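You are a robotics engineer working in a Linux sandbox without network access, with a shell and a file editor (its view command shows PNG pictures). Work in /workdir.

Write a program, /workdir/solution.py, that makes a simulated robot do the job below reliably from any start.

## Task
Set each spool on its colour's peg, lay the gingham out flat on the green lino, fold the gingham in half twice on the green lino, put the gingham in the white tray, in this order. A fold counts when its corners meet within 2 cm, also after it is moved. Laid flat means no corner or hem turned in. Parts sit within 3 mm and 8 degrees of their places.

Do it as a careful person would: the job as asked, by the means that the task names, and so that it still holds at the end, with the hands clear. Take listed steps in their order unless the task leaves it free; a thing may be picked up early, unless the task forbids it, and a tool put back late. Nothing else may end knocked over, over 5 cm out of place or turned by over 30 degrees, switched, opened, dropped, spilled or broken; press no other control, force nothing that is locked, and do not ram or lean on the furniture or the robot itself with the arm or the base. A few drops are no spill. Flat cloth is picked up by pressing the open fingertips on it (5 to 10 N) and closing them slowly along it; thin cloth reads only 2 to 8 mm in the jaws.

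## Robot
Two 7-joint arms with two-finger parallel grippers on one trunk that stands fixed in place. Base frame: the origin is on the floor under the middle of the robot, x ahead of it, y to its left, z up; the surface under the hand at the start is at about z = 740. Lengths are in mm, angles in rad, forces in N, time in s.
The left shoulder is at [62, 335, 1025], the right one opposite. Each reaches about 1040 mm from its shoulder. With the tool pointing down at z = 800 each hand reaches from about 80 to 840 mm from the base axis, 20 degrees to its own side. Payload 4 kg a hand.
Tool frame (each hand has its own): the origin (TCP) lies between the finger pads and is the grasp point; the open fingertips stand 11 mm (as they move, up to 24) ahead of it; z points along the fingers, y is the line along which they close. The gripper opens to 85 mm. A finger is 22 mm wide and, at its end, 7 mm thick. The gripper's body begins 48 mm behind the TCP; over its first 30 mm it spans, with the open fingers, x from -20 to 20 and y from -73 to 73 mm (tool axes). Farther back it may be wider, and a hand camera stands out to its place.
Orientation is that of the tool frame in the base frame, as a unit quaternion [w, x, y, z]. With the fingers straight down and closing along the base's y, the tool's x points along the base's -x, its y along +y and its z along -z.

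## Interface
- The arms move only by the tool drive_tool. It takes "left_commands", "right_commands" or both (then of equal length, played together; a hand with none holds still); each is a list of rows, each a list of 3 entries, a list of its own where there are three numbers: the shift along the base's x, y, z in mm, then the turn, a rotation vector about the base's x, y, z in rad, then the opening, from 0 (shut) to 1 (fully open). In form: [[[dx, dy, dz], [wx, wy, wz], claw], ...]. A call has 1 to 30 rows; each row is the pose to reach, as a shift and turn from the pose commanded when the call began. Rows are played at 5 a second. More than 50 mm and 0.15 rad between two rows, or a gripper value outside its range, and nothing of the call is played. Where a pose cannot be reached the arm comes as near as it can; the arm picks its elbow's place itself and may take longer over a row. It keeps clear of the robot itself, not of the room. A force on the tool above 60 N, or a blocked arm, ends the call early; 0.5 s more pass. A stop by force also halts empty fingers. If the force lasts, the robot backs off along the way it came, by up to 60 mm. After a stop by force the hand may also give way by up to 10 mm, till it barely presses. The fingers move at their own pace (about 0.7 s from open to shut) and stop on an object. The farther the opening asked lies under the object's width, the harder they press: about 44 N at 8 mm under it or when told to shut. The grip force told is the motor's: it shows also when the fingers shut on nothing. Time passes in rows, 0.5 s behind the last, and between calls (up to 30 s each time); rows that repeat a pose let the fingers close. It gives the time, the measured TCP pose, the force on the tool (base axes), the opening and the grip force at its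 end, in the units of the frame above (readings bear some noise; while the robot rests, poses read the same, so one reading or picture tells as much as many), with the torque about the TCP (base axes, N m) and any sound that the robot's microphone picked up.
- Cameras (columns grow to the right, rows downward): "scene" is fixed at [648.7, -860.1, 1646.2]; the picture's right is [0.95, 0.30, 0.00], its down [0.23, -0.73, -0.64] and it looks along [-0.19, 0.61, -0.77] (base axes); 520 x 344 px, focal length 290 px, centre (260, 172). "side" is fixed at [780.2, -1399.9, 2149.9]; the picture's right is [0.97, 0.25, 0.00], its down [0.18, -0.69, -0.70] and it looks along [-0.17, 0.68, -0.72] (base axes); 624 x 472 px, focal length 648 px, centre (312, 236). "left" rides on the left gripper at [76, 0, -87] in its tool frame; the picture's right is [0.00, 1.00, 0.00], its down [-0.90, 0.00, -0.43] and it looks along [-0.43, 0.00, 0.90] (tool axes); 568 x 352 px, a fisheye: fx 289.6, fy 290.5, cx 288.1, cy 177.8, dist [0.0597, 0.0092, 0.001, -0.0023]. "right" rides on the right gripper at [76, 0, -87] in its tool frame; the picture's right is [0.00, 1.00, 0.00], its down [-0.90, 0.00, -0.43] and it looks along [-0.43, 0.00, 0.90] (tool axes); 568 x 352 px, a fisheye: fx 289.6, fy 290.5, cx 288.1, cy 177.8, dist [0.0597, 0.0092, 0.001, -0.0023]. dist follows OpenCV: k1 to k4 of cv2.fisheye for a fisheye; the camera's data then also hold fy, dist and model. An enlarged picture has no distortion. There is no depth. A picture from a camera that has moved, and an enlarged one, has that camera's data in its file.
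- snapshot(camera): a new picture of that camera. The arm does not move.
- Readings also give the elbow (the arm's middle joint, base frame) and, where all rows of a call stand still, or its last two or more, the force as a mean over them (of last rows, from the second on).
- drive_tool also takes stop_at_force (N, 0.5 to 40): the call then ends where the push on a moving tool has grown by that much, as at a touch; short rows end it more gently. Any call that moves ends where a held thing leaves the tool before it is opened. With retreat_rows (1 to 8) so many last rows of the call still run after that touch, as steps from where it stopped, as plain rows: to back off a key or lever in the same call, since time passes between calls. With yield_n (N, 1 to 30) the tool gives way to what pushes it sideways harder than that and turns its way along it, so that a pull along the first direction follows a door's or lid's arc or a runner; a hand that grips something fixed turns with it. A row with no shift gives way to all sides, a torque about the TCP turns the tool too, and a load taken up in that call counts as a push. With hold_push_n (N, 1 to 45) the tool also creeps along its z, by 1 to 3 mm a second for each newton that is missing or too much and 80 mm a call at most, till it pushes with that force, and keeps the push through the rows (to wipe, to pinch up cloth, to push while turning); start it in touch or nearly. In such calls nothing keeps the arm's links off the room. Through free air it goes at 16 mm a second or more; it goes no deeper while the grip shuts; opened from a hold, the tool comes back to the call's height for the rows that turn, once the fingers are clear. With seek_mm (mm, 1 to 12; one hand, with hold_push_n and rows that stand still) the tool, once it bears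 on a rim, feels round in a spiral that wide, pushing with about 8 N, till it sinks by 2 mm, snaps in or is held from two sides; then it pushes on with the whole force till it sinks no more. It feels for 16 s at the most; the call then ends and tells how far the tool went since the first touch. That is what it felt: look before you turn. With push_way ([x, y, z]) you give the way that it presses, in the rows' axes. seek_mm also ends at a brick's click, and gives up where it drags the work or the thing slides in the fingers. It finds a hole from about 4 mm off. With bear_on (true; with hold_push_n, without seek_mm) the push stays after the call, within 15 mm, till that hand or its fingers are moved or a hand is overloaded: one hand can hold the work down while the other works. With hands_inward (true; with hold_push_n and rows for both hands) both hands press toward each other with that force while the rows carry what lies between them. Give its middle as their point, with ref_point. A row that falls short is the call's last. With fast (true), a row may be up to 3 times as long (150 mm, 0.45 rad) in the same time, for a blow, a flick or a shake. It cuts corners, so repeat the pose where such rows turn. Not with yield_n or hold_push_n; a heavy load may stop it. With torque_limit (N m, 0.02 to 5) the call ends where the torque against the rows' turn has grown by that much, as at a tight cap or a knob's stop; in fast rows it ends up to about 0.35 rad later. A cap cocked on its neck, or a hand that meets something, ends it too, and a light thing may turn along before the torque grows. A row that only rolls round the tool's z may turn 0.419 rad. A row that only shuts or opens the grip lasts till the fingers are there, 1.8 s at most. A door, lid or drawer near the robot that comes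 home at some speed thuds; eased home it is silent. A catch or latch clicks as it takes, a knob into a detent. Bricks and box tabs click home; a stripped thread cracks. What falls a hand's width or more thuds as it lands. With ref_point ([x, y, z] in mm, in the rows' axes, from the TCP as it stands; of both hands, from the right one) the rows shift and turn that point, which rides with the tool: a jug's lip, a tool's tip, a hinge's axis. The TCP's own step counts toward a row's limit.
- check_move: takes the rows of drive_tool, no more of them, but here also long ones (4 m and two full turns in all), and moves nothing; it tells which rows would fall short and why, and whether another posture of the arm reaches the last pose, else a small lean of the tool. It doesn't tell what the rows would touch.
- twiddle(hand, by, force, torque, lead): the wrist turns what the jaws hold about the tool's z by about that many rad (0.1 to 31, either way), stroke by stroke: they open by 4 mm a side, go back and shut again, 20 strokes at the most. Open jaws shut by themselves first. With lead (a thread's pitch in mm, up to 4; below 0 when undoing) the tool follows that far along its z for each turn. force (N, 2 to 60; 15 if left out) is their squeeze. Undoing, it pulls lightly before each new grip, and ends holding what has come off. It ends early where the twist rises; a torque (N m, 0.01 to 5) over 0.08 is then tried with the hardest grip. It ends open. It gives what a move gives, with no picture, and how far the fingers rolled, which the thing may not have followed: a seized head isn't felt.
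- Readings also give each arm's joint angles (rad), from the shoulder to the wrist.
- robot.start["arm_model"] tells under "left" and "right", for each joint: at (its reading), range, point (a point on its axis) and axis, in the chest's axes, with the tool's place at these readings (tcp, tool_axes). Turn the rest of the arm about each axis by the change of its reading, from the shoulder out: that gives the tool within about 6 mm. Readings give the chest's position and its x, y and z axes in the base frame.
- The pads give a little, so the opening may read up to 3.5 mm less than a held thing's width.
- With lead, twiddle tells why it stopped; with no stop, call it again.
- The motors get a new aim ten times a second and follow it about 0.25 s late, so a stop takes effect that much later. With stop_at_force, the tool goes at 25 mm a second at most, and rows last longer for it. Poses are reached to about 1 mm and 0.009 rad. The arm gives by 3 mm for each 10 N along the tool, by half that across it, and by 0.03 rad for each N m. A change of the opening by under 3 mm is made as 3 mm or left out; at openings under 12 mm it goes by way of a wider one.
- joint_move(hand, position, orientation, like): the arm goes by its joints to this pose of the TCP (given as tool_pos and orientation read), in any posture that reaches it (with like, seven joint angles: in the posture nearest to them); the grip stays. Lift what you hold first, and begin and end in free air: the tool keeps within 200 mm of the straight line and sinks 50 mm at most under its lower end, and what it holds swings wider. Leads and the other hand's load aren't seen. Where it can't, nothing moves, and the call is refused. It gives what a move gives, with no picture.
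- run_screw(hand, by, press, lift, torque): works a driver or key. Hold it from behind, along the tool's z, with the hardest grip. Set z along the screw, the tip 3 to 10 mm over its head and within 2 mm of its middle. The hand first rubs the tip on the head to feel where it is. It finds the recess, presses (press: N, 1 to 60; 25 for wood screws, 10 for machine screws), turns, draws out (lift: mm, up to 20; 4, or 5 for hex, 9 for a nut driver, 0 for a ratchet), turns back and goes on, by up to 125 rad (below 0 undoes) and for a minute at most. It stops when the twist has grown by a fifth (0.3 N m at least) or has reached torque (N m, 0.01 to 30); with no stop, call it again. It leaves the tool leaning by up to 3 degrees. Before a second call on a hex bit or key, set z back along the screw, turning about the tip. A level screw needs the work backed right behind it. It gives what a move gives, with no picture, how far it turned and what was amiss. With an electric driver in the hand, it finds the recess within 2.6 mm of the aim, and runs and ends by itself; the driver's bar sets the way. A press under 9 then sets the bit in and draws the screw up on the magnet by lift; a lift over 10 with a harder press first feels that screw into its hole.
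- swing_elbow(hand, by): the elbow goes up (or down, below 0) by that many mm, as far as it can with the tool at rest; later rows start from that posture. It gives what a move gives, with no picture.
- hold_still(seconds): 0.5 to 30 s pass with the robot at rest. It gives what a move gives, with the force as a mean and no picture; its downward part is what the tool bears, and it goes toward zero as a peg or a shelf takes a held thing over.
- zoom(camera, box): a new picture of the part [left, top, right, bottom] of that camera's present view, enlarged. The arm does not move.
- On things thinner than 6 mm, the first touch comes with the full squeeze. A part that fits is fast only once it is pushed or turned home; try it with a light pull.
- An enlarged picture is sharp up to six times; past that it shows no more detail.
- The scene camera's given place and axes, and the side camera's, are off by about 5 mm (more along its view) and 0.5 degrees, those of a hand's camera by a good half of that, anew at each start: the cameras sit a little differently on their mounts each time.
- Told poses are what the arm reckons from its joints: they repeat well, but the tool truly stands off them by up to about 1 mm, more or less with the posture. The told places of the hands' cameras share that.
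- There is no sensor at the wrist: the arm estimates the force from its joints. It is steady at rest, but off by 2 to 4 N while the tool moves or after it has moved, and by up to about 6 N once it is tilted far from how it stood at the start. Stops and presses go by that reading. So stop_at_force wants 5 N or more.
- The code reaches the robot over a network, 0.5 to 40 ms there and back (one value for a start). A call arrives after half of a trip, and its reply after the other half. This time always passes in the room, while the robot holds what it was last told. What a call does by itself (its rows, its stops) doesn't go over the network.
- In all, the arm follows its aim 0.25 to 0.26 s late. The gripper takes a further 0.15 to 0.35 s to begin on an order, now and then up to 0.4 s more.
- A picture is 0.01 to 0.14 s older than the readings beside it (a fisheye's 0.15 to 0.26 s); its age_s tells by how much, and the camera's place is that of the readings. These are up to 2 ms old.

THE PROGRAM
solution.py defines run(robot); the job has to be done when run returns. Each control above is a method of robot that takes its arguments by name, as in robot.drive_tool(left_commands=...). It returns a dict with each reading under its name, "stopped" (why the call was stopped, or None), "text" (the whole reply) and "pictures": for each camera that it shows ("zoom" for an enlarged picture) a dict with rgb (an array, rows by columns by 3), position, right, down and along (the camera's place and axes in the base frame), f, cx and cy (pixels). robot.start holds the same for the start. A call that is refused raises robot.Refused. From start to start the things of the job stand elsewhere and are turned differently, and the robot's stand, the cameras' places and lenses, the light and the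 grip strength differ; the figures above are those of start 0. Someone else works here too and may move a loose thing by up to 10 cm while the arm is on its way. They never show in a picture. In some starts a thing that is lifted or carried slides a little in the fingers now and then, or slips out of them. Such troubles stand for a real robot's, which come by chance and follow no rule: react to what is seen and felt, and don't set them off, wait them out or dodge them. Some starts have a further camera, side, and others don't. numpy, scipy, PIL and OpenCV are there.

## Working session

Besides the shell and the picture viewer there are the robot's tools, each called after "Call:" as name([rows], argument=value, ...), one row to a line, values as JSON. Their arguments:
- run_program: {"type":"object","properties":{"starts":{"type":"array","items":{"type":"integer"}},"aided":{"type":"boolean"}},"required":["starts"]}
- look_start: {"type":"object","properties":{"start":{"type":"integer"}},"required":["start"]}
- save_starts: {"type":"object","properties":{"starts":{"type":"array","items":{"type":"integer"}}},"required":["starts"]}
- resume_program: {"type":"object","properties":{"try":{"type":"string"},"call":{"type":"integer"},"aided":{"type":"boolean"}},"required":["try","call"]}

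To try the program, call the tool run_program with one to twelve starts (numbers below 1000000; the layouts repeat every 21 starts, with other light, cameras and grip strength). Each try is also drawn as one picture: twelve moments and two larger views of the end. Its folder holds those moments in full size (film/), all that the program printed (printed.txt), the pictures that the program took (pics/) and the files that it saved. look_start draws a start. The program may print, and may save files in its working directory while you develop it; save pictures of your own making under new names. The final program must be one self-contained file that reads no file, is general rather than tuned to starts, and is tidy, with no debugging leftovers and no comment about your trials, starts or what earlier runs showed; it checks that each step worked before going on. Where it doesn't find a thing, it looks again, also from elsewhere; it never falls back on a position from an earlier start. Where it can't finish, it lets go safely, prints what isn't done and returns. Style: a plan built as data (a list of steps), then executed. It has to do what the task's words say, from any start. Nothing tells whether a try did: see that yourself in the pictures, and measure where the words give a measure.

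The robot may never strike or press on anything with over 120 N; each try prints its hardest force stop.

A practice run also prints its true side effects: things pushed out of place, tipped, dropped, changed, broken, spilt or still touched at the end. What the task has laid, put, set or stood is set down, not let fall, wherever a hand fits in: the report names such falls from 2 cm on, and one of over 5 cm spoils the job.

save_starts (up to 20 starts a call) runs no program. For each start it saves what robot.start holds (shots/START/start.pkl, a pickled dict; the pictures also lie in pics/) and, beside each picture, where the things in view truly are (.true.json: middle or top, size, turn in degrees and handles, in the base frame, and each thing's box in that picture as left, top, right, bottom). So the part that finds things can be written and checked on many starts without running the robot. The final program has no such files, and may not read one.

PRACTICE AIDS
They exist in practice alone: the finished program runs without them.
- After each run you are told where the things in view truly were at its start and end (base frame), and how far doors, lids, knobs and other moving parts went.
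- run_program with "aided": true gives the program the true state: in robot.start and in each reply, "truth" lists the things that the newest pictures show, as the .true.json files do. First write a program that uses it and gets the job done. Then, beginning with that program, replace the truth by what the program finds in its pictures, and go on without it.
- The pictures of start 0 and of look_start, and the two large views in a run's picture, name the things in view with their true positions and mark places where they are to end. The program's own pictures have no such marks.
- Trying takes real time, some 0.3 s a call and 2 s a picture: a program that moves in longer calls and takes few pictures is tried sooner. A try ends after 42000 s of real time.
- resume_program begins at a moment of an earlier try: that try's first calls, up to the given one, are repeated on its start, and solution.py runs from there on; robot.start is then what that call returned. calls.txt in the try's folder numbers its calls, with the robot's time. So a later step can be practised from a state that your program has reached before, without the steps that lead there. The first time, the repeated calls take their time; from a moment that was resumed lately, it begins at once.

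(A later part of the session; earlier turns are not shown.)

```bash
cd /workdir && cat dev/cloth.py
```

```text
# ---------------------------------------------------------------- the cloth

PINCH_WIDTH, PINCH_PUSH = 40.0, 6.0
SIDE_WIDTH, SIDE_HOLD = 35.0, 30.5
LANDING = ((44, 0.4), (33, 0.4), (24, 0.4), (14, 0.24), (5, 0.0))
GOOD_CORNER = 0.15
MOST_LAYS = 40
FACING_YAWS = {"left": np.pi / 2, "right": 3 * np.pi / 2}


def yaw_along(hand, way):
    """The yaw at which the fingers close along this way, so that it points to the other hand at a yaw of pi."""
    return np.pi + wrap(heading(way) + side_of(hand) * np.pi / 2)


def over_table(xy, yaw, width=PINCH_WIDTH):
    return Pose(at(xy, TABLE + tip_ahead(width) + 7), yaw, width=width)


def hem_pose(hand, hem, abreast=False):
    """The pose just over the cloth in which the fingers close along the hem; abreast, with the camera over the cloth."""
    if abreast:
        return over_table(hem.xy + 12 * hem.inward + (SIDE_HOLD - FROM_SIDE) * hem.along,
                          easy_yaw(hand, hem.xy, heading(-hem.inward), 2 * np.pi), SIDE_WIDTH)
    return over_table(hem.xy + FROM_HEM * hem.inward, yaw_along(hand, hem.along))


def arms_apart(poses):
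    """How far each hand is from the other arm, seen from above."""
    return min(np.linalg.norm(np.linspace(SHOULDER[hand], poses[hand].p, 40)[:, :2] - poses[other(hand)].p[:2], axis=1).min()
               for hand in HANDS)


class Cloth:
    """Lays the gingham out flat."""

    def __init__(self, bench, spools, tray):
        self.bench, self.arms, self.spools, self.tray = bench, bench.arms, spools, tray
        self.place = self.strip = self.near_end = self.far_end = self.wood = self.levels = self.view = self.sheet = None
        self.last_way = 1

    def choose_place(self):
        """Looks the table over and finds the widest strip of free lino."""
        self.bench.survey()
        view, lino = self.bench.table, self.bench.lino
        cloth = view.gingham()
        bare = view.grown(view.grown(view.lino | view.grown(cloth, 12), 12), -12)
        ys, x = view.xy[:, 0, 1], 510.0
        blocked = ys[np.any(~bare & (abs(view.xy[..., 0] - x) < SIDE / 2), 1)]
        room = abs(ys[:, None] - blocked).min(1) - SIDE / 2
        y = ys[np.argmax(np.minimum(room, 50) - 0.1 * abs(ys))]
        self.place, self.strip = np.array([x, y]), (blocked[blocked < y].max(), blocked[blocked > y].min())
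        ahead = ~bare & (abs(view.xy[..., 1] - y) < SIDE / 2 - 20) & (view.xy[..., 0] > x + SIDE / 2)
        self.near_end, self.far_end = view.xy[lino, 0].min(), np.min(view.xy[ahead, 0] - 30, initial=780)
        if self.wood is None:
            self.wood = view.grown(view.grown(~view.lino & ~view.grown(cloth, 20), -3), 4)
        board = view.box(self.spools.board, self.spools.way, 170, 95)
        self.levels = {TABLE + 35: view.distance(view.grown(view.grown(self.wood & ~board, -6), 4)),
                       STAND_TOP + SPOOL_LENGTH + 2: view.distance(view.box(self.spools.stand, self.spools.way, 152, 32))}
        print(stamp(), "place", self.place, self.strip, self.near_end, self.far_end)  # dev

    def make_room(self):
        """Slides the tray a little way off if the cloth would hardly fit beside it."""
        self.choose_place()
        self.tray.find()
        lacking = SIDE + 85 - (self.strip[1] - self.strip[0])
        if lacking > 15 and not self.tray.slid:
            self.tray.slide(min(lacking, TRAY_PLAY))
            self.tray.find()
            self.wood = None
            self.choose_place()
        print(stamp(), "tray", self.tray.middle, np.degrees(heading(self.tray.way)), TRUTH.get("white tray"))  # dev

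    def read(self, pictures, middle, half=330):
        self.view = view = Map(pictures, TABLE + 2, middle, half)
        outlines = view.outlines(view.gingham(self.bench.table.at(self.wood, view.xy) > 0.5))
        if not outlines or area(outlines[0]) < (np.min(half) / 3.5) ** 2:
            raise Trouble("the gingham is not in sight")
        corners = find_corners(view, outlines[0])
        show(view, outlines[0], corners)  # dev
        return outlines[0], corners

    def inspect(self, middle):
        """The outline and corners of the cloth that lies about there, seen with both hands."""
        return self.read(self.bench.look_with_both([middle + [0, 115 * side_of(h)] for h in HANDS], 470), middle)

    def find(self):
        """The outline and corners of the cloth, wherever on the table it lies."""
        with contextlib.suppress(Trouble):
            outline, corners = self.inspect(self.place)
            if abs(outline - self.place).max() < 300:
                return outline, corners
        self.choose_place()
        return self.read(self.bench.overview, (540, -85), np.array([400, 640]))

    def can_pinch(self, hand, pose):
        return in_reach(hand, pose, 20) and abs(pose.yaw - mid_yaw(hand, pose.p)) < 2.6 \
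            and clearance(self.bench.table, self.levels, pose) > 0

    def bear(self, paths, push):
        """Takes the hands through these poses while they press down."""
        self.arms.move(paths, step=8, hold_push_n=push, push_way=[0, 0, -1])

    def press(self, hands, push):
        self.bear({hand: [self.arms.pose(hand).shifted(-4 * UP)] * 4 for hand in hands}, push)

    def gather(self, poses, push=PINCH_PUSH, creep=None):
        """Presses the open fingertips on the cloth, shuts them, moving by creep meanwhile, and lifts a little."""
        arms = self.arms
        self.bench.travel_both(poses)
        self.press(poses, push)
        if creep is not None:
            self.bear({hand: [arms.pose(hand).but(width=pose.width * (1 - t)).shifted(t * creep) for t in np.linspace(0, 1, 7)[1:]]
                       for hand, pose in poses.items()}, push)
        self.bear({hand: [arms.pose(hand).but(width=0)] for hand in poses}, push)
        self.rise(poses, 28)
        state("pinched")  # dev
        return self.holds(poses)

    def put_back(self, poses):
        """Lowers what the fingers have gathered and draws it flat again by opening them."""
        self.arms.move({hand: [pose.but(width=0)] for hand, pose in poses.items()}, step=15)
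        self.press(poses, PINCH_PUSH)
        self.bear({hand: [self.arms.pose(hand).but(width=pose.width + 2)] for hand, pose in poses.items()}, PINCH_PUSH)
        self.rise(poses, 20)

    def pinch(self, poses, push=PINCH_PUSH):
        if not self.gather(poses, push):
            self.put_back(poses)
            raise Trouble("the fingers missed the cloth")

    def rise(self, hands, by):
        self.arms.move({hand: [self.arms.pose(hand).shifted(by * UP)] for hand in hands}, step=28)

    def holds(self, hands):
        return all(self.arms.opening(hand) > 0.9 for hand in hands)

    def check_hold(self, hands):
        if not self.holds(hands):
            raise Trouble("the cloth is not in the fingers")

    def take_hems(self, hems):
        """Looks at each hand's place on a hem from close by and pinches it."""
        abreast = len(hems) > 1
        self.bench.travel_both({hand: eye_pose(hand, hem.xy, 240, hem_pose(hand, hem, True).yaw if abreast else None)
                                for hand, hem in hems.items()})
        poses = {}
        for hand, hem in hems.items():
            found = [h for c in self.read([self.bench.picture(hand)], hem.xy, 130)[1] for h in c.hems
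                     if norm(h.xy - hem.xy) < 25 and min(h.along @ hem.along, h.inward @ hem.inward) > 0.7]
            view = self.view
            if not found and view.at(view.warmth, hem.xy + FROM_HEM * hem.inward) < 0.11:
                raise Trouble("a corner is no longer where it was seen")
            poses[hand] = hem_pose(hand, min(found or [hem], key=lambda h: norm(h.xy - hem.xy)), abreast)
        self.pinch(poses)

    def release(self, hands):
        self.arms.grip({hand: PINCH_WIDTH for hand in hands})
        self.rise(hands, 55)
        state("released")  # dev

    def let_go(self):
        """Lays down on the lino whatever the hands still hold, opens them and lifts them clear."""
        arms = self.arms
        holders = [hand for hand in HANDS if arms.asked[hand] == 0 and self.holds([hand])]
        for hand in HANDS:
            if hand not in holders[:1]:
                arms.grip({hand: 50})
                self.bench.lift_clear(hand)
        for hand in holders[:1]:
            with contextlib.suppress(Trouble):
                self.trail(hand)
            arms.grip({hand: 50})
        self.bench.go_home()

    def lane(self, hand):
        return self.place + [-200, -130 * side_of(hand)], self.place + [165, 25 + 180 * side_of(hand)]

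    def trail(self, hand):
        """Lifts the held cloth till it hangs free and lays it out behind the hand."""
        self.bench.park(other(hand))
        first, last = self.lane(hand)
        now, yaw = self.arms.pose(hand), yaw_along(hand, first - last)
        lift = [now.but(p=at(now.p, TABLE + 200)), Pose(at((now.p[:2] + self.place) / 2, TABLE + 450), now.yaw, width=0),
                Pose(at(first, TABLE + 470), yaw, width=0)]
        self.bench.go(hand, *[reachable(hand, pose) for pose in lift], step=35)
        self.arms.rest(1.0)
        lay = [Pose(at(first + t * (last - first), TABLE + z), yaw, width=0) for t, z in ((0.35, 300), (0.7, 130), (1, 60))]
        self.bench.go(hand, *[reachable(hand, pose) for pose in lay], step=28)
        state("trailed")  # dev
        self.check_hold([hand])

    def shake_out(self, outline):
        """Takes the heap by its top and draws it out, so that a corner trails behind."""
        view, middle = self.view, centroid(outline)
        inside = view.xy[view.grown(view.filled(outline), -15)][::23]
        options = ((hand, reachable(hand, over_table(xy, mid_yaw(hand, xy), 50)))
                   for xy in sorted(inside, key=lambda xy: norm(xy - middle))
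                   for hand in sorted(HANDS, key=lambda h: norm(xy - SHOULDER[h][:2])))
        hand, pose = next((option for option in options if self.can_pinch(*option)), (None, None))
        if not hand:
            raise Trouble("the gingham is out of reach")
        self.bench.park(other(hand))
        self.bench.travel(hand, pose.shifted((20 if area(outline) < 0.35 * SIDE ** 2 else 6) * UP))
        self.arms.grip({hand: 0})
        state("heap")  # dev
        if self.arms.opening(hand) < 1:
            self.arms.grip({hand: pose.width})
            self.pinch({hand: pose})
        return hand

    def abreast(self, middle, z, gap, yaws=None, turn=np.pi / 2):
        """Poses of the shut hands that far apart on a level line."""
        poses = {hand: Pose(at(middle + side_of(hand) * gap / 2 * toward(turn), TABLE + z),
                            yaws[hand] if yaws else np.pi, width=0) for hand in HANDS}
        return {hand: reachable(hand, within_reach(hand, pose)) for hand, pose in poses.items()}

    def move_abreast(self, stages, **options):
        self.bench.move({hand: [stage[hand] for stage in stages] for hand in HANDS}, **options)

    def gap(self):
        return norm(self.arms.pose("left").p - self.arms.pose("right").p)

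    def hang(self, goal, height, yaws=None):
        """Lifts the cloth by both hands and brings them side by side over the goal."""
        now = {hand: self.arms.pose(hand) for hand in HANDS}
        line, middle = now["left"].p - now["right"].p, (now["left"].p + now["right"].p)[:2] / 2
        turn = wrap(np.pi / 2 - heading(line))
        self.move_abreast([self.abreast(middle + t * (goal - middle), z * height, norm(line[:2]) - 4,
                                        {h: now[h].yaw + t * ((yaws[h] if yaws else np.pi) - now[h].yaw) for h in HANDS},
                                        heading(line) + t * turn)
                           for t, z in ((0, 0.33), (0.2, 0.66), (0.5, 0.95), (0.75, 1), (1, 1))], step=35)

    def draw_taut(self, middle, height, most, yaws=None):
        """Draws the hands apart till the cloth between them is taut; tells how far apart they are then."""
        for _ in range(4):
            goal = self.abreast(middle, height, max(self.gap(), most), yaws)
            free = self.arms.move({hand: [goal[hand]] for hand in HANDS}, stop_at_force=7)
            pull = (self.arms.force("right") - self.arms.force("left"))[1] / 2
            print("  stretch", round(self.gap()), round(pull, 1))  # dev
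            if free or pull > 2.5:
                break
        state("taut")  # dev
        self.check_hold(HANDS)
        return self.gap() - (0 if free else 7)

    def spread(self):
        """Hangs the cloth between the hands and lays it down behind them; tells how far apart they are."""
        end = self.place[0] + SIDE / 2 - 18
        start = np.array([end - 467, self.place[1]])
        self.hang(start, 385)
        gap = self.draw_taut(start, 385, 440)
        aside = max(gap - SIDE, 0) / 2
        self.move_abreast([self.abreast(start + [x, y], z, gap) for x, y, z in
                           ((0, 0, 368), (100, 0, 316), (422, aside, 64), (467, aside, 59))], step=25)
        state("laid")  # dev
        return gap

    def lay_by_sides(self, hems):
        """Hangs the cloth by two opposite hems, lays it down behind the hands and strokes the held pleat flat."""
        arms, way = self.arms, -np.sign(hems["left"].along[0])
        yaws = FACING_YAWS
        end = self.place + [way * (SIDE / 2 - 62), 0]
        start = np.array([np.clip(end[0] - way * 440, 215, self.far_end), end[1]])
        self.take_hems(hems)
        self.hang(start, 355, yaws)
        gap = self.draw_taut(start, 355, max(self.gap() + 6, SIDE - 28), yaws)

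        def stage(xy, tips, tilt=0.0):
            poses = self.abreast(xy, tips + tip_ahead(0), gap, yaws)
            return {hand: pose.but(lean=[way * tilt, 0]).shifted(tip_ahead(0) * np.array([-way * np.sin(tilt), 0, np.cos(tilt) - 1]))
                    if tilt else pose for hand, pose in poses.items()}

        landing = [stage(end, tips, tilt) for tips, tilt in LANDING]
        self.move_abreast([stage(start, 314), stage(start + [way * 105, 0], 276), stage(end - [way * 40, 0], 50),
                           landing[0]], step=25)
        self.move_abreast(landing[1:], step=10)
        state("lowered")  # dev
        self.press(HANDS, PINCH_PUSH)
        self.bear({hand: [arms.pose(hand).but(width=SIDE_WIDTH + 4)] for hand in HANDS}, PINCH_PUSH)
        self.bear({hand: [arms.pose(hand).shifted([way * 25, 0, 0])] for hand in HANDS}, 4)
        self.rise(HANDS, 55)
        self.last_way = way
        state("smoothed")  # dev

    def next_corner(self, holder, aim, adjacent):
        """Takes, with the free hand, the best corner of the cloth that trails behind the holder."""
        free, held = other(holder), self.arms.pose(holder)
        yaw = yaw_along(free, held.p[:2] - aim)
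        options = []
        for corner in self.read([self.bench.look(free, aim, 430, yaw + np.pi / 2, WIDE)], aim, 300)[1]:
            distance = norm(corner.xy - held.p[:2])
            for hem in corner.hems:
                pose = hem_pose(free, hem)
                if self.can_pinch(free, pose) and arms_apart({free: pose, holder: held}) > 165:
                    merit = min(corner.quality, 0.45) + (235 < distance < 345) * (0.5 if adjacent else 0.2 * (corner.quality > 0.15))
                    options.append((merit + distance / 4000 + 0.02 * hem.along @ unit(held.p[:2] - hem.xy), corner, hem))
        if not options:
            raise Trouble("no second corner is free")
        _, corner, hem = max(options, key=lambda option: option[0])
        print("  next", corner.xy, round(corner.quality, 2), round(norm(corner.xy - held.p[:2])))  # dev
        self.take_hems({free: hem})

    def open_out(self, holder, by_corner):
        """Opens the held cloth out, taking corner after corner with the free hand till two of them share a hem."""
        spread = False
        for _ in range(5):
            if not spread:
                self.trail(holder)
            aim = self.place + [-40, 0] if spread else np.mean(self.lane(holder), 0) + [-50, -45 * side_of(holder)]
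            self.next_corner(holder, aim, spread)
            spread, by_corner = by_corner, True
            if spread and self.spread() < 350:
                break
            self.release([holder])
            holder = other(holder)
        self.release([hand for hand in HANDS if self.arms.asked[hand] == 0])

    def best_pair(self, outline, corners):
        """Places on two opposite hems, near the ends of the hem between them, that the hands can take together; or None."""
        pairs, open_share = [], area(outline) / SIDE ** 2
        for left, right in itertools.permutations(corners, 2):
            line, front = left.xy - right.xy, (left.hem_toward(right.xy), right.hem_toward(left.xy))
            hems = {hand: corner.hems[corner.hems[0] is hem] for hand, corner, hem in zip(HANDS, (left, right), front)}
            shared = min(-front[0].along @ unit(line), front[1].along @ unit(line), front[0].inward @ front[1].inward) > 0.85
            square = min(-side_of(hand) * hem.inward @ unit(line) for hand, hem in hems.items()) > 0.7
            quality = min(left.quality, right.quality)
            if shared and square and 270 < norm(line) < SIDE + 25 and unit(line)[1] > 0.6 and (quality > 0.2 or open_share > 0.65) \
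                    and all(self.can_pinch(hand, hem_pose(hand, hem, True)) for hand, hem in hems.items()):
                pairs.append((quality + min(norm(line), SIDE) / 200 + 0.3 * self.last_way * front[0].inward[0], hems))
        return max(pairs, key=lambda pair: pair[0])[1] if pairs else None

    def lay_flat(self):
        """Lays the cloth down by a hem again and again; where that gains nothing, opens it out anew from a corner."""
        self.last_way, widest, idle = 1, 0, 0
        for attempt in range(MOST_LAYS):
            self.bench.untwist()
            outline, corners = self.find()
            self.sheet = Sheet(outline)
            print("  sheet", self.sheet.sides, round(self.sheet.flaw, 1), round(self.sheet.area / SIDE ** 2, 3))  # dev
            if self.sheet.is_flat():
                return
            idle = 0 if self.sheet.area > 1.015 * widest else idle + 1
            widest = max(widest, self.sheet.area)
            pair = self.best_pair(outline, corners) if idle < (2 if widest < 0.9 * SIDE ** 2 else 5) else None
            singles = [(hand, hem) for c in corners if c.quality > GOOD_CORNER for hem in c.hems
                       for hand in sorted(HANDS, key=lambda h: -side_of(h) * (c.xy - self.place)[1])
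                       if self.can_pinch(hand, hem_pose(hand, hem))]
            try:
                if pair:
                    self.lay_by_sides(pair)
                    continue
                self.last_way, widest = 1, 0
                if singles:
                    hand, hem = singles[attempt % len(singles) if idle else 0]
                    self.bench.park(other(hand))
                    self.take_hems({hand: hem})
                    self.open_out(hand, True)
                else:
                    self.open_out(self.shake_out(outline), False)
            except Trouble as trouble:
                print(f"gingham: {trouble}; looking again")
                self.let_go()
        raise Trouble("the gingham does not lie flat")
```

```bash
cd /workdir && cat dev/motion.py dev/bench.py
```

```text
import collections
import contextlib
import itertools

import cv2
import numpy as np
from scipy.spatial.transform import Rotation

HANDS = ("left", "right")
SHOULDER = {"left": np.array([62.0, 335.0, 1025.0]), "right": np.array([62.0, -335.0, 1025.0])}
UPPER_ARM, FOREARM, HAND_LENGTH = 421.0, 314.0, 310.0
FULL_OPENING = 85.0
DOWN = np.diag([-1.0, 1.0, -1.0])
CAMERA_AT = np.array([76.0, 0.0, -87.0])
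UP = np.array([0.0, 0.0, 1.0])


def norm(v):
    return float(np.linalg.norm(v))


def unit(v):
    v = np.asarray(v, float)
    return v / max(norm(v), 1e-9)


def at(xy, z):
    return np.array([xy[0], xy[1], z], float)


def heading(v):
    return float(np.arctan2(v[1], v[0]))


def toward(angle):
    return np.array([np.cos(angle), np.sin(angle)])


def across(v):
    return np.array([-v[1], v[0]], float)


def wrap(angle, period=2 * np.pi):
    return (angle + period / 2) % period - period / 2


def rotation(vector):
    return Rotation.from_rotvec(vector).as_matrix()


def other(hand):
    return HANDS[hand == "left"]


def side_of(hand):
    return np.sign(SHOULDER[hand][1])


def tip_ahead(width):
    """How far the fingertips stand ahead of the TCP at this opening."""
    return float(np.sqrt(57.15 ** 2 - (width / 2 - 4.9) ** 2) - 32.8)


class Pose:
    """A hand's place, its yaw (not wrapped), the way and angle its tips lean, and its opening."""

    def __init__(self, p, yaw, lean=(0.0, 0.0), width=FULL_OPENING):
        self.p, self.yaw = np.array(p, float), float(yaw)
        self.lean, self.width = np.array(lean, float), float(width)

    @property
    def axes(self):
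        return rotation([self.lean[1], -self.lean[0], 0]) @ rotation([0, 0, self.yaw]) @ DOWN

    def but(self, **changes):
        return Pose(**{**vars(self), **changes})

    def shifted(self, shift):
        return self.but(p=self.p + shift)

    def blend(self, goal, t):
        return Pose(**{k: v + t * (vars(goal)[k] - v) for k, v in vars(self).items()})


def split_axes(axes):
    """The yaw and lean of a tool frame."""
    z = axes[:, 2]
    lean = unit(z[:2]) * np.arccos(np.clip(-z[2], -1, 1))
    upright = rotation([lean[1], -lean[0], 0]).T @ axes
    return heading(-upright[:, 0]), lean


def mid_yaw(hand, p):
    """The yaw at which the wrist's last joint stands in the middle of its range."""
    return heading(np.asarray(p)[:2] - SHOULDER[hand][:2]) + np.pi


def easy_yaw(hand, p, yaw, period=np.pi):
    """Of the yaws that are alike, the one that leaves the wrist most room."""
    middle = mid_yaw(hand, p)
    return middle + wrap(yaw - middle, period)


def in_reach(hand, pose, margin=30.0):
    z = pose.axes[:, 2]
    arm = pose.p - HAND_LENGTH * z - SHOULDER[hand]
    d = norm(arm)
    if not 265 < d < UPPER_ARM + FOREARM - margin:
        return False
    along = (d * d + UPPER_ARM ** 2 - FOREARM ** 2) / (2 * d)
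    elbow = along * arm / d + np.sqrt(UPPER_ARM ** 2 - along ** 2) * unit(UP - arm * arm[2] / d ** 2)
    return unit(arm - elbow) @ z > np.cos(1.9)


def reachable(hand, pose):
    """The pose, with the tips leaning away from the shoulder as far as the arm needs."""
    outward = unit(pose.p[:2] - SHOULDER[hand][:2])
    for angle in np.arange(0, 1.3, 0.03):
        trial = pose.but(lean=pose.lean + angle * outward)
        if in_reach(hand, trial):
            return trial
    return pose


class Arms:
    """Moves the hands through absolute poses."""

    def __init__(self, robot):
        self.robot, self.last = robot, robot.start
        self.asked = {h: 0.0 if self.last[h + "_finger_force"] > 5 else self.opening(h) for h in HANDS}

    def opening(self, hand):
        return min(float(self.last[hand + "_gripper_width"]), FULL_OPENING)

    def force(self, hand):
        return np.array(self.last[hand + "_force"], float)

    def pose(self, hand):
        w, x, y, z = self.last[hand + "_orientation"]
        yaw, lean = split_axes(Rotation.from_quat([x, y, z, w]).as_matrix())
        p = self.last[hand + "_tool_pos"]
        roll = self.last[hand + "_joint angles"][6] * (1 if hand == "left" else -1)
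        guess = mid_yaw(hand, p) - roll
        return Pose(p, guess + wrap(yaw - guess), lean, self.asked[hand])

    def move(self, paths, step=45.0, turn=0.14, **options):
        """Takes each hand through its list of poses; the lists are equally long and played together."""
        now = {h: self.pose(h) for h in paths}
        rows = {h: [] for h in paths}
        for goals in zip(*paths.values()):
            legs = [(now[h], goal) for h, goal in zip(paths, goals)]
            count = max(self.rows_needed(a, b, step, turn) for a, b in legs)
            for h, (a, b) in zip(paths, legs):
                rows[h] += [a.blend(b, (i + 1) / count) for i in range(count)]
                now[h] = b
        for first in range(0, len(next(iter(rows.values()))), 30):
            part = {h: rows[h][first:first + 30] for h in paths}
            self.last = self.robot.drive_tool(**{h + "_commands": self.encode(h, part[h]) for h in paths}, **options)
            self.asked.update({h: part[h][-1].width for h in paths})
            if self.last["stopped"]:
                return False
            if "hold_push_n" not in options and any(norm(self.pose(h).p - part[h][-1].p) > 8 for h in paths):
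                return False
        return True

    @staticmethod
    def rows_needed(a, b, step, turn):
        tilt, roll = norm(b.lean - a.lean), abs(b.yaw - a.yaw)
        upright = max(norm(a.lean), norm(b.lean)) < 0.5
        angle = np.hypot(tilt, roll) * 1.05 if upright else tilt + roll
        return int(max(1, np.ceil(norm(b.p - a.p) / step), np.ceil(angle / turn)))

    def encode(self, hand, poses):
        base = self.pose(hand)
        return [[(q.p - base.p).tolist(), Rotation.from_matrix(q.axes @ base.axes.T).as_rotvec().tolist(),
                 float(np.clip(q.width / FULL_OPENING, 0, 1))] for q in poses]

    def go(self, hand, *poses, **options):
        return self.move({hand: poses}, **options)

    def grip(self, widths):
        self.move({h: [self.pose(h).but(width=w)] for h, w in widths.items()})

    def rest(self, seconds=0.5):
        self.last = self.robot.hold_still(seconds=seconds)


# ---------------------------------------------------------------- the hands at the table

LOOK_LEAN = 0.245
CLEAR_Z = TABLE + 125
HOME_POSTURE = [-0.3, 0.25, -0.25, 1.55, 0.05, 1.38, 0.0]


class Trouble(Exception):
    """A move or a grip did not go as it should."""


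def hand_shape(pose):
    """Balls (x, y, z, radius) that fill the hand."""
    half, tip = pose.width / 2, tip_ahead(pose.width)
    finger = [(x, half + 4.5, tip - back, 4.5) for x in (-7, 0, 7) for back in (4.5, 12)]
    finger += [(x, half + 8, tip - back, 8) for x in (-4, 4) for back in (22, 34)]
    finger += [(0, half + 16, -28, 16), (0, 25 + half / 2, -55, 22)]
    body = [(0, 0, -70, 25), (0, 0, -105, 45), (0, 0, -150, 48), (0, 0, -200, 48), (0, 0, -260, 50),
            (76, 0, -98, 28), (50, 0, -125, 28), (-45, 0, -135, 26)]
    balls = np.concatenate([finger, np.array(finger) * [1, -1, 1, 1], body])
    return np.column_stack([pose.p + balls[:, :3] @ pose.axes.T, balls[:, 3]])


def clearance(view, levels, pose):
    """The hand's least distance from the things in levels, which maps a height to the distance from those that high."""
    balls, least = hand_shape(pose), 1e3
    for height, distance in levels.items():
        over = np.maximum(balls[:, 2] - height, 0)
        low = over < balls[:, 3]
        if low.any():
            least = min(least, (view.at(distance, balls[low, :2]) - np.sqrt(balls[low, 3] ** 2 - over[low] ** 2)).min())
    return least


def eye_pose(hand, xy, height, yaw=None, width=FULL_OPENING):
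    """The pose in which the hand's camera looks down on this place from that height over the table."""
    yaw = mid_yaw(hand, xy) if yaw is None else easy_yaw(hand, xy, yaw)
    pose = Pose((0, 0, 0), yaw, -LOOK_LEAN * toward(yaw), width)
    pose = pose.but(p=at(xy, TABLE + height) - pose.axes @ CAMERA_AT)
    wrist = pose.p - HAND_LENGTH * pose.axes[:, 2] - SHOULDER[hand]
    return pose.shifted(unit(wrist) * (np.clip(norm(wrist), 285, 690) - norm(wrist)))


def parked(hand):
    place = np.array([400.0, side_of(hand) * 480, TABLE + 330])
    return Pose(place, mid_yaw(hand, place))


class Bench:
    """The robot's hands and cameras, and what they have seen of the table."""

    def __init__(self, robot):
        self.robot, self.arms = robot, Arms(robot)
        self.offsets, self.gains = {hand: np.zeros(3) for hand in HANDS}, {}
        self.overview, self.table = [], None

    def move(self, paths, **options):
        if not self.arms.move(paths, **options):
            raise Trouble(self.arms.last["stopped"] or "a pose is out of reach")

    def go(self, hand, *poses, **options):
        self.move({hand: poses}, **options)

    def travel(self, hand, goal, height=CLEAR_Z):
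        """Goes to the goal by a way that stays over what is on the table."""
        now = self.arms.pose(hand)
        rise, fall = (pose.but(p=at(pose.p, max(pose.p[2], height))) for pose in (now, goal))
        steps = [rise] if now.p[2] < height - 5 else []
        steps += [within_reach(hand, rise.blend(fall, t)) for t in (0.25, 0.5, 0.75)] + [fall]
        if goal.p[2] < height:
            steps += [fall.blend(goal, t) for t in (0.4, 0.7, 0.88, 1)]
        self.go(hand, *steps)

    def travel_both(self, goals):
        """Takes the hands to their goals together, over what is on the table."""
        paths = {}
        for hand, goal in goals.items():
            rise, fall = (pose.but(p=at(pose.p, max(pose.p[2], CLEAR_Z))) for pose in (self.arms.pose(hand), goal))
            paths[hand] = [within_reach(hand, rise.blend(fall, t)) for t in (0, 0.25, 0.5, 0.75)]
            paths[hand] += [fall, fall.blend(goal, 0.5), fall.blend(goal, 0.85), goal]
        self.move(paths)

    def picture(self, hand, box=ABOVE_FINGERS):
        self.arms.rest()
        shot = self.robot.zoom(camera=hand, box=list(box))["pictures"]["zoom"]
        if hand not in self.gains:
            self.gains[hand] = white_balance(shot["rgb"])
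        return Picture(shot, self.offsets[hand], self.gains[hand])

    def look(self, hand, xy, height, yaw=None, box=ABOVE_FINGERS):
        self.travel(hand, eye_pose(hand, xy, height, yaw))
        return self.picture(hand, box)

    def park(self, hand):
        """Takes the hand out of the other one's way."""
        if norm(self.arms.pose(hand).p - parked(hand).p) > 20:
            self.travel(hand, parked(hand))

    def lift_clear(self, hand):
        """Raises the hand well over everything on the table, its fingers pointing down."""
        now = self.arms.pose(hand)
        if now.p[2] < TABLE + 240:
            first = now.but(p=now.p + 45 * UP, lean=now.lean * min(1, 0.8 / max(norm(now.lean), 0.1)))
            middle = mid_yaw(hand, now.p)
            high = Pose(at(now.p, TABLE + 260), np.clip(now.yaw, middle - 2, middle + 2), width=now.width)
            self.arms.go(hand, first, reachable(hand, within_reach(hand, high)))

    def swing_to(self, hand, pose):
        """Goes by the joints to this pose high over the table, the elbow up and a little outward."""
        self.lift_clear(hand)
        x, y, z, w = Rotation.from_matrix(pose.axes).as_quat()
        try:
            self.arms.last = self.robot.joint_move(hand=hand, position=pose.p.tolist(), orientation=[w, x, y, z],
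                                                   like=HOME_POSTURE)
        except self.robot.Refused:
            self.arms.go(hand, pose)

    def go_home(self):
        for hand in HANDS:
            self.lift_clear(hand)
        for hand in sorted(HANDS, key=lambda h: self.arms.pose(h).p[0]):
            self.swing_to(hand, parked(hand))

    def untwist(self):
        """Goes home if an arm has worked itself into a twisted posture."""
        for hand in HANDS:
            _, shoulder, upper_arm, _, forearm, wrist, _ = self.arms.last[hand + "_joint angles"]
            if max(abs(upper_arm), abs(forearm)) > 1.2 or wrist < 0 or shoulder < -0.45:
                print(stamp(), "untwist", hand, self.arms.last[hand + "_joint angles"])  # dev
                return self.go_home()

    def look_with_both(self, places, height):
        """A wide picture from each hand, the cameras on the inner side."""
        self.travel_both({hand: eye_pose(hand, xy, height, np.pi / 2 + np.pi * (hand == "right"))
                          for hand, xy in zip(HANDS, places)})
        return [self.picture(hand, WIDE) for hand in HANDS]

    def survey(self):
        """Looks the whole table over and finds the lino."""
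        self.map_table(self.look_with_both(((530, 330), (530, -230)), 500) +
                       self.look_with_both(((530, 50), (530, -510)), 500))

    def get_ready(self):
        self.go_home()
        self.survey()
        self.calibrate()

    def calibrate(self):
        """Measures where the hands' cameras sit, against bare lino."""
        for hand in HANDS:
            self.park(other(hand))
            reach = np.linalg.norm(self.table.xy - SHOULDER[hand][:2], axis=-1)
            aim = self.free_place(self.table, (480, 0), (reach < 570) & (self.table.xy[..., 0] > 380)) + [60, 0]
            self.travel(hand, Pose(at(aim, TABLE + 130), easy_yaw(hand, aim, np.pi, 2 * np.pi)))
            self.offsets[hand] = camera_offset(self.picture(hand, FINGERTIPS))
        for hand, picture in zip(itertools.cycle(HANDS), self.overview):
            picture.eye = picture.eye + self.offsets[hand] @ picture.axes
        self.map_table(self.overview)
        self.park("right")

    def map_table(self, pictures):
        self.overview, self.table = pictures, Map(pictures, TABLE, (540, -85), np.array([400, 640]), 2.0)
        view = self.table
        patches = [patch for patch in view.outlines(view.grown(view.grown(view.lino, -8), 8)) if area(patch) > 60 ** 2]
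        if not patches or area(patches[0]) < 300 ** 2:
            raise Trouble("the green lino is not in sight")
        self.lino = view.filled(cv2.boxPoints(cv2.minAreaRect(np.vstack(patches).astype(np.float32))))

    def on_lino(self, xy, margin=0.0):
        return self.table.at(self.table.grown(self.lino, margin), xy) > 0.5

    def free_place(self, view, near, allowed, ignored=False):
        """A place on the lino with plenty of room round it, drawn toward near."""
        bare = view.grown(view.grown(view.lino | ignored, 3), -3) & self.on_lino(view.xy)
        merit = np.minimum(view.distance(~bare), 130) - 0.15 * np.linalg.norm(view.xy - near, axis=-1)
        return view.xy[np.unravel_index(np.where(allowed, merit, -1e4).argmax(), merit.shape)]


def within_reach(hand, pose):
    """The pose, raised if that takes the wrist far enough from the shoulder."""
    wrist = pose.p - HAND_LENGTH * pose.axes[:, 2] - SHOULDER[hand]
    return pose.shifted(UP * max(np.sqrt(max(275 ** 2 - wrist[:2] @ wrist[:2], 0)) - wrist[2], 0) * (norm(wrist) < 275))


def off_shoulder(hand, pose):
    """The pose, leaning about its TCP toward the shoulder as far as it takes to keep the wrist from there."""
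    inward = unit(SHOULDER[hand][:2] - pose.p[:2])
    for angle in np.arange(0, 0.6, 0.03):
        trial = pose.but(lean=pose.lean + angle * inward)
        if norm(trial.p - HAND_LENGTH * trial.axes[:, 2] - SHOULDER[hand]) > 275:
            return trial
    return pose
```

```bash
cd /workdir && cat dev/seecloth.py dev/tray.py dev/log.py dev/clog.py dev/x.py dev/full.py dev/mk.sh dev/e65.py; cat dev/tail.py
```

```text
# ---------------------------------------------------------------- finding the cloth

SIDE, CHECK = 360.0, 21.7
FROM_SIDE, FROM_HEM = 45.0, 10.0


class Hem:
    """A place at the cloth's edge, the way the edge runs there and the way into the cloth."""

    def __init__(self, xy, along, inward):
        self.xy, self.along, self.inward = xy, along, inward


class Corner:
    """A tip of an outline, the edges a little way from it, and how much it looks like a flat true corner (0 to 1)."""

    def __init__(self, xy, hems, quality):
        self.xy, self.hems, self.quality = xy, hems, quality

    def hem_toward(self, xy):
        return max(self.hems, key=lambda hem: hem.along @ (xy - self.xy))


def evenly(outline):
    """The outline as smooth points a millimetre apart, counterclockwise."""
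    closed = np.vstack([outline, outline[:1]])
    closed[:-1] = np.mean([np.roll(outline, k, 0) for k in range(-2, 3)], 0)
    closed[-1] = closed[0]
    run = np.concatenate([[0], np.cumsum(np.linalg.norm(np.diff(closed, axis=0), axis=1))])
    points = np.column_stack([np.interp(np.arange(0, run[-1]), run, closed[:, i]) for i in (0, 1)])
    return points if cv2.contourArea(points.astype(np.float32), oriented=True) > 0 else points[::-1]


def fit_edge(points):
    """The middle of the points, the way they run and how far they stray from that line."""
    middle = points.mean(0)
    _, spread, axes = np.linalg.svd(points - middle, full_matrices=False)
    return middle, axes[0] * np.sign(axes[0] @ (points[-1] - points[0])), spread[1] / np.sqrt(len(points))


def crossing(a, e, b, f):
    """Where the line through a along e meets the line through b along f."""
    return a + e * np.linalg.lstsq(np.column_stack([e, -f]), b - a, rcond=None)[0][0]


def tint_at(view, places):
    tint = view.at(np.log(view.rgb[..., 0] / view.rgb[..., 2]), places)
    return tint - tint.mean()


def checks_along(view, xy, edges):
    """The share of the pattern at a corner that is made up of stripes along its two edges."""
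    places = lattice(*[np.arange(3, 44)] * 2)
    tint = tint_at(view, xy + places @ np.array(edges))
    powers = [max(abs(np.mean(tint * np.exp(2j * np.pi * places[:, i] / (CHECK * k)))) ** 2 for k in (0.89, 0.945, 1))
              for i in (0, 1)]
    return 4 * np.sqrt(powers[0] * powers[1]) / max(tint.var(), 1e-4)


def stripes(view, xy, way, inward, depth):
    """The stripes that run inward from this place, as a wave along that way: 1j if one begins there, -1j if one ends."""
    places = lattice(np.linspace(-CHECK, CHECK, 44, endpoint=False), np.arange(4, depth))
    return np.mean(tint_at(view, xy + places @ np.array([way, inward])) * np.exp(2j * np.pi * places[:, 0] / CHECK))


def find_corners(view, outline):
    """The outline's tips, those most like a true corner first."""
    points = evenly(outline)
    ahead, behind = (np.roll(points, k, 0) - points for k in (-22, 22))
    angle = np.arctan2(ahead[:, 0] * behind[:, 1] - ahead[:, 1] * behind[:, 0], np.sum(ahead * behind, 1)) % (2 * np.pi)
    sharpest = np.min([np.roll(angle, k) for k in range(-22, 23)], 0)
    corners = []
    for i in np.flatnonzero((angle <= sharpest) & (angle < 2.4)):
        def edges(first, last):
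            return [fit_edge(points[(i + s * np.arange(first, last)) % len(points)]) for s in (1, -1)]

        (a, e, stray_e), (b, f, stray_f) = edges(7, 44)
        meet = crossing(a, e, b, f)
        blunt = np.linalg.norm(points - meet, axis=1).min()
        xy = meet if blunt < 7 else points[i]
        shape = np.exp(-(e @ f / 0.45) ** 2 - (max(stray_e, stray_f) / 2.5) ** 2 - (max(blunt - 2.5, 0) / 5) ** 2)
        beside = lattice([-9], np.arange(-9, 30, 3))
        free = view.at(view.seen & (view.warmth < 0.11), xy + np.vstack([beside, beside[:, ::-1]]) @ np.array([e, f]))
        hems = [Hem(middle + way * (FROM_SIDE - (middle - xy) @ way), way, s * across(way))
                for s, (middle, way, _) in zip((1, -1), edges(20, 75))]
        corners.append(Corner(xy, hems, shape * free.mean() ** 2 * checks_along(view, xy, (e, f))))
    return sorted(corners, key=lambda corner: -corner.quality)


class Sheet:
    """The four-sided figure that fits an outline, and how far the outline falls short of it."""

    def __init__(self, outline):
        points = evenly(outline)
        corners = cv2.boxPoints(cv2.minAreaRect(points.astype(np.float32))).astype(float)
        corners = np.array(sorted(corners, key=lambda corner: heading(corner - points.mean(0))))
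        for band in (40, 15, 8):
            lines = []
            for a, b in zip(corners, np.roll(corners, -1, 0)):
                along, inside = (points - a) @ (b - a) / norm(b - a) ** 2, (points - a) @ across(unit(b - a))
                near = (abs(along - 0.5) < 0.42) & (abs(inside) < band)
                lines.append(fit_edge(points[near])[:2] if near.sum() > 30 else (a, unit(b - a)))
            corners = np.array([crossing(*lines[i - 1], *lines[i]) for i in range(4)])
        self.corners, self.middle, self.area = corners, corners.mean(0), area(outline)
        self.sides = np.linalg.norm(np.roll(corners, -1, 0) - corners, axis=1)
        rims = [np.linspace(corners[i - 1], corners[i], 80) for i in range(4)]
        self.flaw = -min(cv2.pointPolygonTest(points.astype(np.float32), tuple(p), True) for p in np.vstack(rims))

    def is_flat(self):
        return self.sides.min() > SIDE - 12 and self.flaw < 8 and 0.995 < self.area / SIDE ** 2 < 1.1

    def edge_middles(self, way):
        """The middles of the four edges, counterclockwise from the one that lies that way."""
        middles = (self.corners + np.roll(self.corners, -1, 0)) / 2
        return np.roll(middles, -np.argmax(middles @ way), 0)

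    def extent(self, way):
        """The lengths of the two sides that run most nearly that way."""
        first = np.argmax((np.roll(self.corners, -1, 0) - self.corners) @ way / self.sides)
        return self.sides[[first, first - 2]]


# ---------------------------------------------------------------- the tray

TRAY_HALF, TRAY_INSIDE, TRAY_RIM, TRAY_PLAY = 130.0, 126.0, TABLE + 30, 42.0


def whiteness(view):
    return view.seen & (view.saturation < 0.25) & (view.rgb[..., 2] > 1.15 * view.ground[..., 2])


def fit_tray(view, near):
    """The middle of the white square that lies about there and the way its sides run, most nearly along -y; or None."""
    white, side = blur(whiteness(view), 1.5), np.linspace(-100, 100, 9)
    best = np.array([near[0], near[1], -np.pi / 2])
    for span, swing, gap in ((104, np.pi / 4, 11), (10, 0.1, 3), (2, 0.02, 1.5)):
        trials = best + lattice(*[np.linspace(-limit, limit, 27) for limit in (span, span, swing)])
        cos, sin = np.cos(trials[:, 2:]), np.sin(trials[:, 2:])

        def share(half):
            u, v = np.vstack([lattice(side, [-half, half]), lattice([-half, half], side)]).T
            return view.at(white, trials[:, None, :2] + np.stack([cos * u - sin * v, sin * u + cos * v], -1)).mean(1)

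        contrast = share(TRAY_HALF - gap) - share(TRAY_HALF + gap)
        if gap > 10 and contrast.max() < 0.45:
            return None
        best = trials[contrast.argmax()]
    return best[:2], toward(wrap(best[2] + np.pi / 2, np.pi / 2) - np.pi / 2)


class Tray:
    """Finds the white tray, and slides it a little if it is in the way."""

    def __init__(self, bench):
        self.bench, self.arms = bench, bench.arms
        self.middle, self.way, self.picture, self.slid = None, None, None, False

    def find(self):
        """Looks at the tray from straight above."""
        bench = self.bench
        table = bench.table
        depth = table.distance(~whiteness(table)) * bench.lino
        brightest = table.xy[np.unravel_index(depth.argmax(), depth.shape)]
        bench.park("left")
        for place in [self.middle] * (self.middle is not None) + [brightest] + list(lattice((420, 620), (-450, -250, -50))):
            for _ in range(3):
                self.picture = bench.look("right", place, 430, box=WIDE)
                found = fit_tray(Map([self.picture], TRAY_RIM, place, 290), place)
                if not found:
                    break
                if norm(found[0] - place) < 45:
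                    self.middle, self.way = found
                    return
                place = found[0]
        raise Trouble("the tray is not in sight")

    def slide(self, by):
        """Pushes the tray that far along its sides, with both open fingers on its wall."""
        hand, wall = "right", self.middle - (TRAY_HALF + 11) * self.way
        pose = Pose(at(wall, TABLE + 12 + tip_ahead(FULL_OPENING)), easy_yaw(hand, wall, heading(self.way)))
        self.bench.travel(hand, pose.shifted(at(-16 * self.way, 0)))
        self.slid = True
        self.arms.go(hand, pose.shifted(at(by * self.way, 0)), stop_at_force=20)
        self.bench.go(hand, *[self.arms.pose(hand).shifted(at(-10 * self.way, rise)) for rise in (0, 60)])

    def overhang(self, outline):
        """How far the outline reaches beyond the inside of the tray."""
        return abs((outline - self.middle) @ np.array([self.way, across(self.way)]).T).max() - TRAY_INSIDE

import time, pickle
np.set_printoptions(precision=1,suppress=True,linewidth=170)
TRUTH={}; LIMIT=[1e9]
class Spy:
    def __init__(self,robot): self.r=robot; self.start=robot.start; self.Refused=robot.Refused; self.n=0; self.keep(robot.start)
    def keep(self,r):
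        for t in r.get('truth') or []: TRUTH[t['name']]=t
        if 'clock' in r: TRUTH['clock']=r['clock']
        for h in HANDS:
            if h+'_elbow' in r and r[h+'_elbow'][2]<960: print(stamp(),'ELBOW',h,r[h+'_elbow'])
        return r
    def __getattr__(self,k):
        f=getattr(self.r,k)
        def g(**kw):
            if TRUTH.get('clock',0)>LIMIT[0]: raise SystemExit
            self.n+=1; TRUTH['call']=self.n; return self.keep(f(**kw))
        return g
def stamp(): return f"[{TRUTH.get('call',0)} t{TRUTH.get('clock',0):.0f}]"
def note(S,spool,grasp,room):
    T=[(norm(np.array(t['centre'][:2])-spool.xy),n,t) for n,t in TRUTH.items() if 'spool' in n]
    tr=''
    if T: _,n,t=min(T); tr=f"{n[:5]} T{t['tilt']} z{t['centre'][2]} err{spool.xy-t['centre'][:2]}"
    print(stamp(),'spool',spool.xy,None if spool.axis is None else round(np.degrees(heading(spool.axis))),tr,grasp.use,'yaw',round(grasp.pose.yaw,2),'lean',grasp.lean,'w',grasp.width,'room',round(room,1))
_move=Arms.move
def _m(self,paths,**kw):
    ok=_move(self,paths,**kw)
    if not ok and not ('stop_at_force' in kw and self.last['stopped'] and 'as much as' in self.last['stopped']):
        print(stamp(),'  NOT OK',{h:(np.round(p[-1].p),round(p[-1].yaw,2),np.round(p[-1].lean,2),np.round(self.pose(h).p),round(self.pose(h).yaw,2),self.last[h+'_joint angles']) for h,p in paths.items()},str(self.last['stopped'])[:160],[l[:200] for l in self.last['text'].split('\n') if not l.startswith(('left_','right_','chest','clock')) and 'joints allow' not in l][:2])
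    return ok
Arms.move=_m

def gtruth():
    g=TRUTH.get('gingham')
    return (np.round(g['own_corners']).astype(int).tolist(),g['lies_open']) if g else None
SHOWN=[0]; CUR={}
def show(view,outline,corners,tag=''):
    im=np.ascontiguousarray(view.rgb[:,:,::-1].clip(0,255).astype(np.uint8)); px=lambda p:tuple(np.round((np.array(p[:2])-view.origin)/view.grain).astype(int).tolist())
    cv2.polylines(im,[np.round((outline-view.origin)/view.grain).astype(np.int32)],True,(255,0,0),1)
    g=gtruth()
    for t in g[0] if g else []: cv2.circle(im,px(t),6,(255,0,255),2)
    im=np.ascontiguousarray(im[::-1])
    for c in corners:
        if c.quality>0.04:
            x,y=px(c.xy-24*unit(c.hems[0].along+c.hems[1].along)); cv2.putText(im,'%d'%(100*c.quality),(x-12,len(im)-y+6),0,0.75,(0,255,255),2)
    SHOWN[0]+=1; big=len(im)>280
    cv2.imwrite(f"{'v' if big else 'c'}{TRUTH.get('call',0):03d}.jpg",im)
    print(stamp(),'see' if big else ' close',[(np.round(c.xy).astype(int).tolist(),round(float(c.quality),2))+((round(min(norm(c.xy-t[:2]) for t in g[0])),) if g else ()) for c in corners[:4 if big else 1] if c.quality>0.04],g[1] if g and big else '')
def state(tag):
    r=CUR['B'].arms.last; i=lambda v:np.round(v).astype(int).tolist()
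    print(stamp(),tag,*[f"{h[0]}{i(r[h+'_tool_pos'])} w{r[h+'_gripper_width']}" for h in HANDS if CUR['B'].arms.asked[h]<30],*(gtruth() or ()))
FINE=[0]
def ENOUGH(): return FINE[0]>=0
def begin(robot,limit):
    LIMIT[0]=limit; B=CUR['B']=Bench(Spy(robot)); return B
import os
def TC(): return np.array(TRUTH['gingham']['own_corners'],float)
KNOWN={'8':([-.2,1.4,-3.8],[.8,3.2,.1],[510.,-47]),'18':([1.5,-2.5,0],[-.8,1.4,1.7],[510.,-93])}
RUN=int(os.getcwd().split('/')[-1][:3])
def start(robot):
    B=begin(robot,2000); l,r,p=KNOWN[os.getcwd().split('start')[-1].split('_')[0]]; B.offsets={'left':np.array(l),'right':np.array(r)}
    C=Cloth(B); C.place=np.array(p); C.far_end=780; return B,C,B.arms
PICS=[]
def peek(B,hands=HANDS,box=(204,130,372,298)):
    for h in hands:
        PICS.append(cv2.resize(B.robot.zoom(camera=h,box=list(box))['pictures']['zoom']['rgb'][:,:,::-1],(330,330),interpolation=cv2.INTER_AREA))
def wide(B,xy,half=230,cam='side'):
    s=B.robot.start['pictures'].get(cam) or SIDECAM
    d=np.array(xy,float)-s['position']; u=np.array([d@s['right'],d@s['down']])/(d@s['along'])*s['f']+[s['cx'],s['cy']]; r=half*s['f']/(d@s['along'])
    PICS.append(cv2.resize(B.robot.zoom(camera=cam,box=[int(v) for v in (*(u-r),*(u+r))])['pictures']['zoom']['rgb'][:,:,::-1],(330,330),interpolation=cv2.INTER_AREA))
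def top(view): PICS.append(cv2.resize(np.ascontiguousarray(view.rgb[::-1,:,::-1].clip(0,255).astype(np.uint8)),(330,330),interpolation=cv2.INTER_AREA))
def dump(cols=5):
    P=PICS+[np.zeros_like(PICS[0])]*(-len(PICS)%cols)
    cv2.imwrite('peek.jpg',np.vstack([np.hstack(P[i:i+cols]) for i in range(0,len(P),cols)]))
def miss():
    T=TC(); D=np.linalg.norm(T[:,None]-T[None],axis=-1); return np.round(np.sort(D[np.triu_indices(4,1)])).astype(int).tolist()

SKIP=(); LIM=1000
def dev_plan(robot,plan):
    B=CUR['B']=plan[0].act.__self__; B.robot=B.arms.robot=Spy(robot); LIMIT[0]=LIM
    if 1 in SKIP: plan[1]=plan[1]._replace(act=plan[1].act.__self__.find_stand)
    return [s for i,s in enumerate(plan) if i==1 or i not in SKIP]
def miss():
    if 'gingham' not in TRUTH: return ''
    T=TC(); D=np.linalg.norm(T[:,None]-T[None],axis=-1); return np.round(np.sort(D[np.triu_indices(4,1)])).astype(int).tolist()
def top(view): cv2.imwrite(f"t{TRUTH.get('call',0):03d}.jpg",view.rgb[::-1,:,::-1].clip(0,255).astype(np.uint8))
def peek(B,hands=HANDS,box=(204,130,372,298)):
    cv2.imwrite(f"p{TRUTH.get('call',0):03d}.jpg",np.hstack([cv2.resize(B.robot.zoom(camera=h,box=list(box))['pictures']['zoom']['rgb'][:,:,::-1],(330,330),interpolation=cv2.INTER_AREA) for h in hands]))
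def glance(B,xy,half=170):
    if not GL: return
    for cam in GL:
        s=CAMS[cam]; d=at(xy,TABLE+30)-s['position']; u=np.array([d@s['right'],d@s['down']])/(d@s['along'])*s['f']+[s['cx'],s['cy']]; r=half*s['f']/(d@s['along'])
        cv2.imwrite(f"p{TRUTH.get('call',0):03d}.jpg",cv2.resize(B.robot.zoom(camera=cam,box=[int(v) for v in (*(u-r),*(u+r))])['pictures']['zoom']['rgb'][:,:,::-1],(330,330),interpolation=cv2.INTER_AREA))
GL=()
CAMS={'side':dict(position=np.array([780.2,-1399.9,2149.9]),right=np.array([.97,.25,0]),down=np.array([.18,-.69,-.70]),along=np.array([-.17,.68,-.72]),f=648,cx=312,cy=236)}
DY={}
def uv(way):
    T=TC()[:,:2]; T=T-T.mean(0); return 'u',np.round(T@-way).astype(int).tolist(),'v',np.round(T@across(-way)*-1).astype(int).tolist()
#!/bin/bash
cd /workdir; f=""; for n in "$@"; do f="$f dev/$n.py"; done
cat $f dev/tail.py > solution.py && python3 -m py_compile solution.py && date
def run(robot):
    global GL; GL=()
    B=begin(robot,3000); l,r,p=KNOWN[os.getcwd().split('start')[-1]]; B.offsets={'left':np.array(l),'right':np.array(r)}
    A=B.arms; A.rest(); C=Cloth(B,None,None); F=Folder(C,None)
    P=dict(w=33,d=39,dy=0,tilt=1.1,stop=0); P.update(VAR.get(RUN,{})); print(P); DY['right']=P['dy']
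    v=C.view=Map(B.look_with_both([np.array([420.,-47+115*side_of(h)]) for h in HANDS],470),TABLE+2,(420,-47),330)
    C.sheet=Sheet(v.outlines(v.gingham(v.xy[...,0]<305))[0]); print(C.sheet.corners)
    f=Fold(np.pi,{'left':SECOND_FOLD.holds['left'],'right':Hold(0,0,P['d'],P['w'])},15.,P['tilt'])
    F.take_middle(f); peek(B,['right'],(184,100,392,308))
    near=F.lay_over(f,np.array([400.,-120]),np.pi/2+SLANT,320); state(f'FOLD {miss()}')
    B.go_home(); top(Map([B.look('right',near,330,box=WIDE)],TABLE+5,near,150,.5))
VAR={165:dict(d=19,w=35,tilt=1.1),166:dict(d=22,w=36,tilt=1.1,dy=1.5),167:dict(d=17,w=36,tilt=1.25,dy=-1.5)}

import builtins as _b, traceback as _tb
_log=open('log.txt','w')
def print(*a,**k):
    k.pop('flush',None); _b.print(*a,file=_log,flush=True,**k)
_run=run
def run(robot):
    try: _run(robot)
    except SystemExit: print('ABORT')
    except Exception: print(_tb.format_exc()); _b.print('EXC')
```

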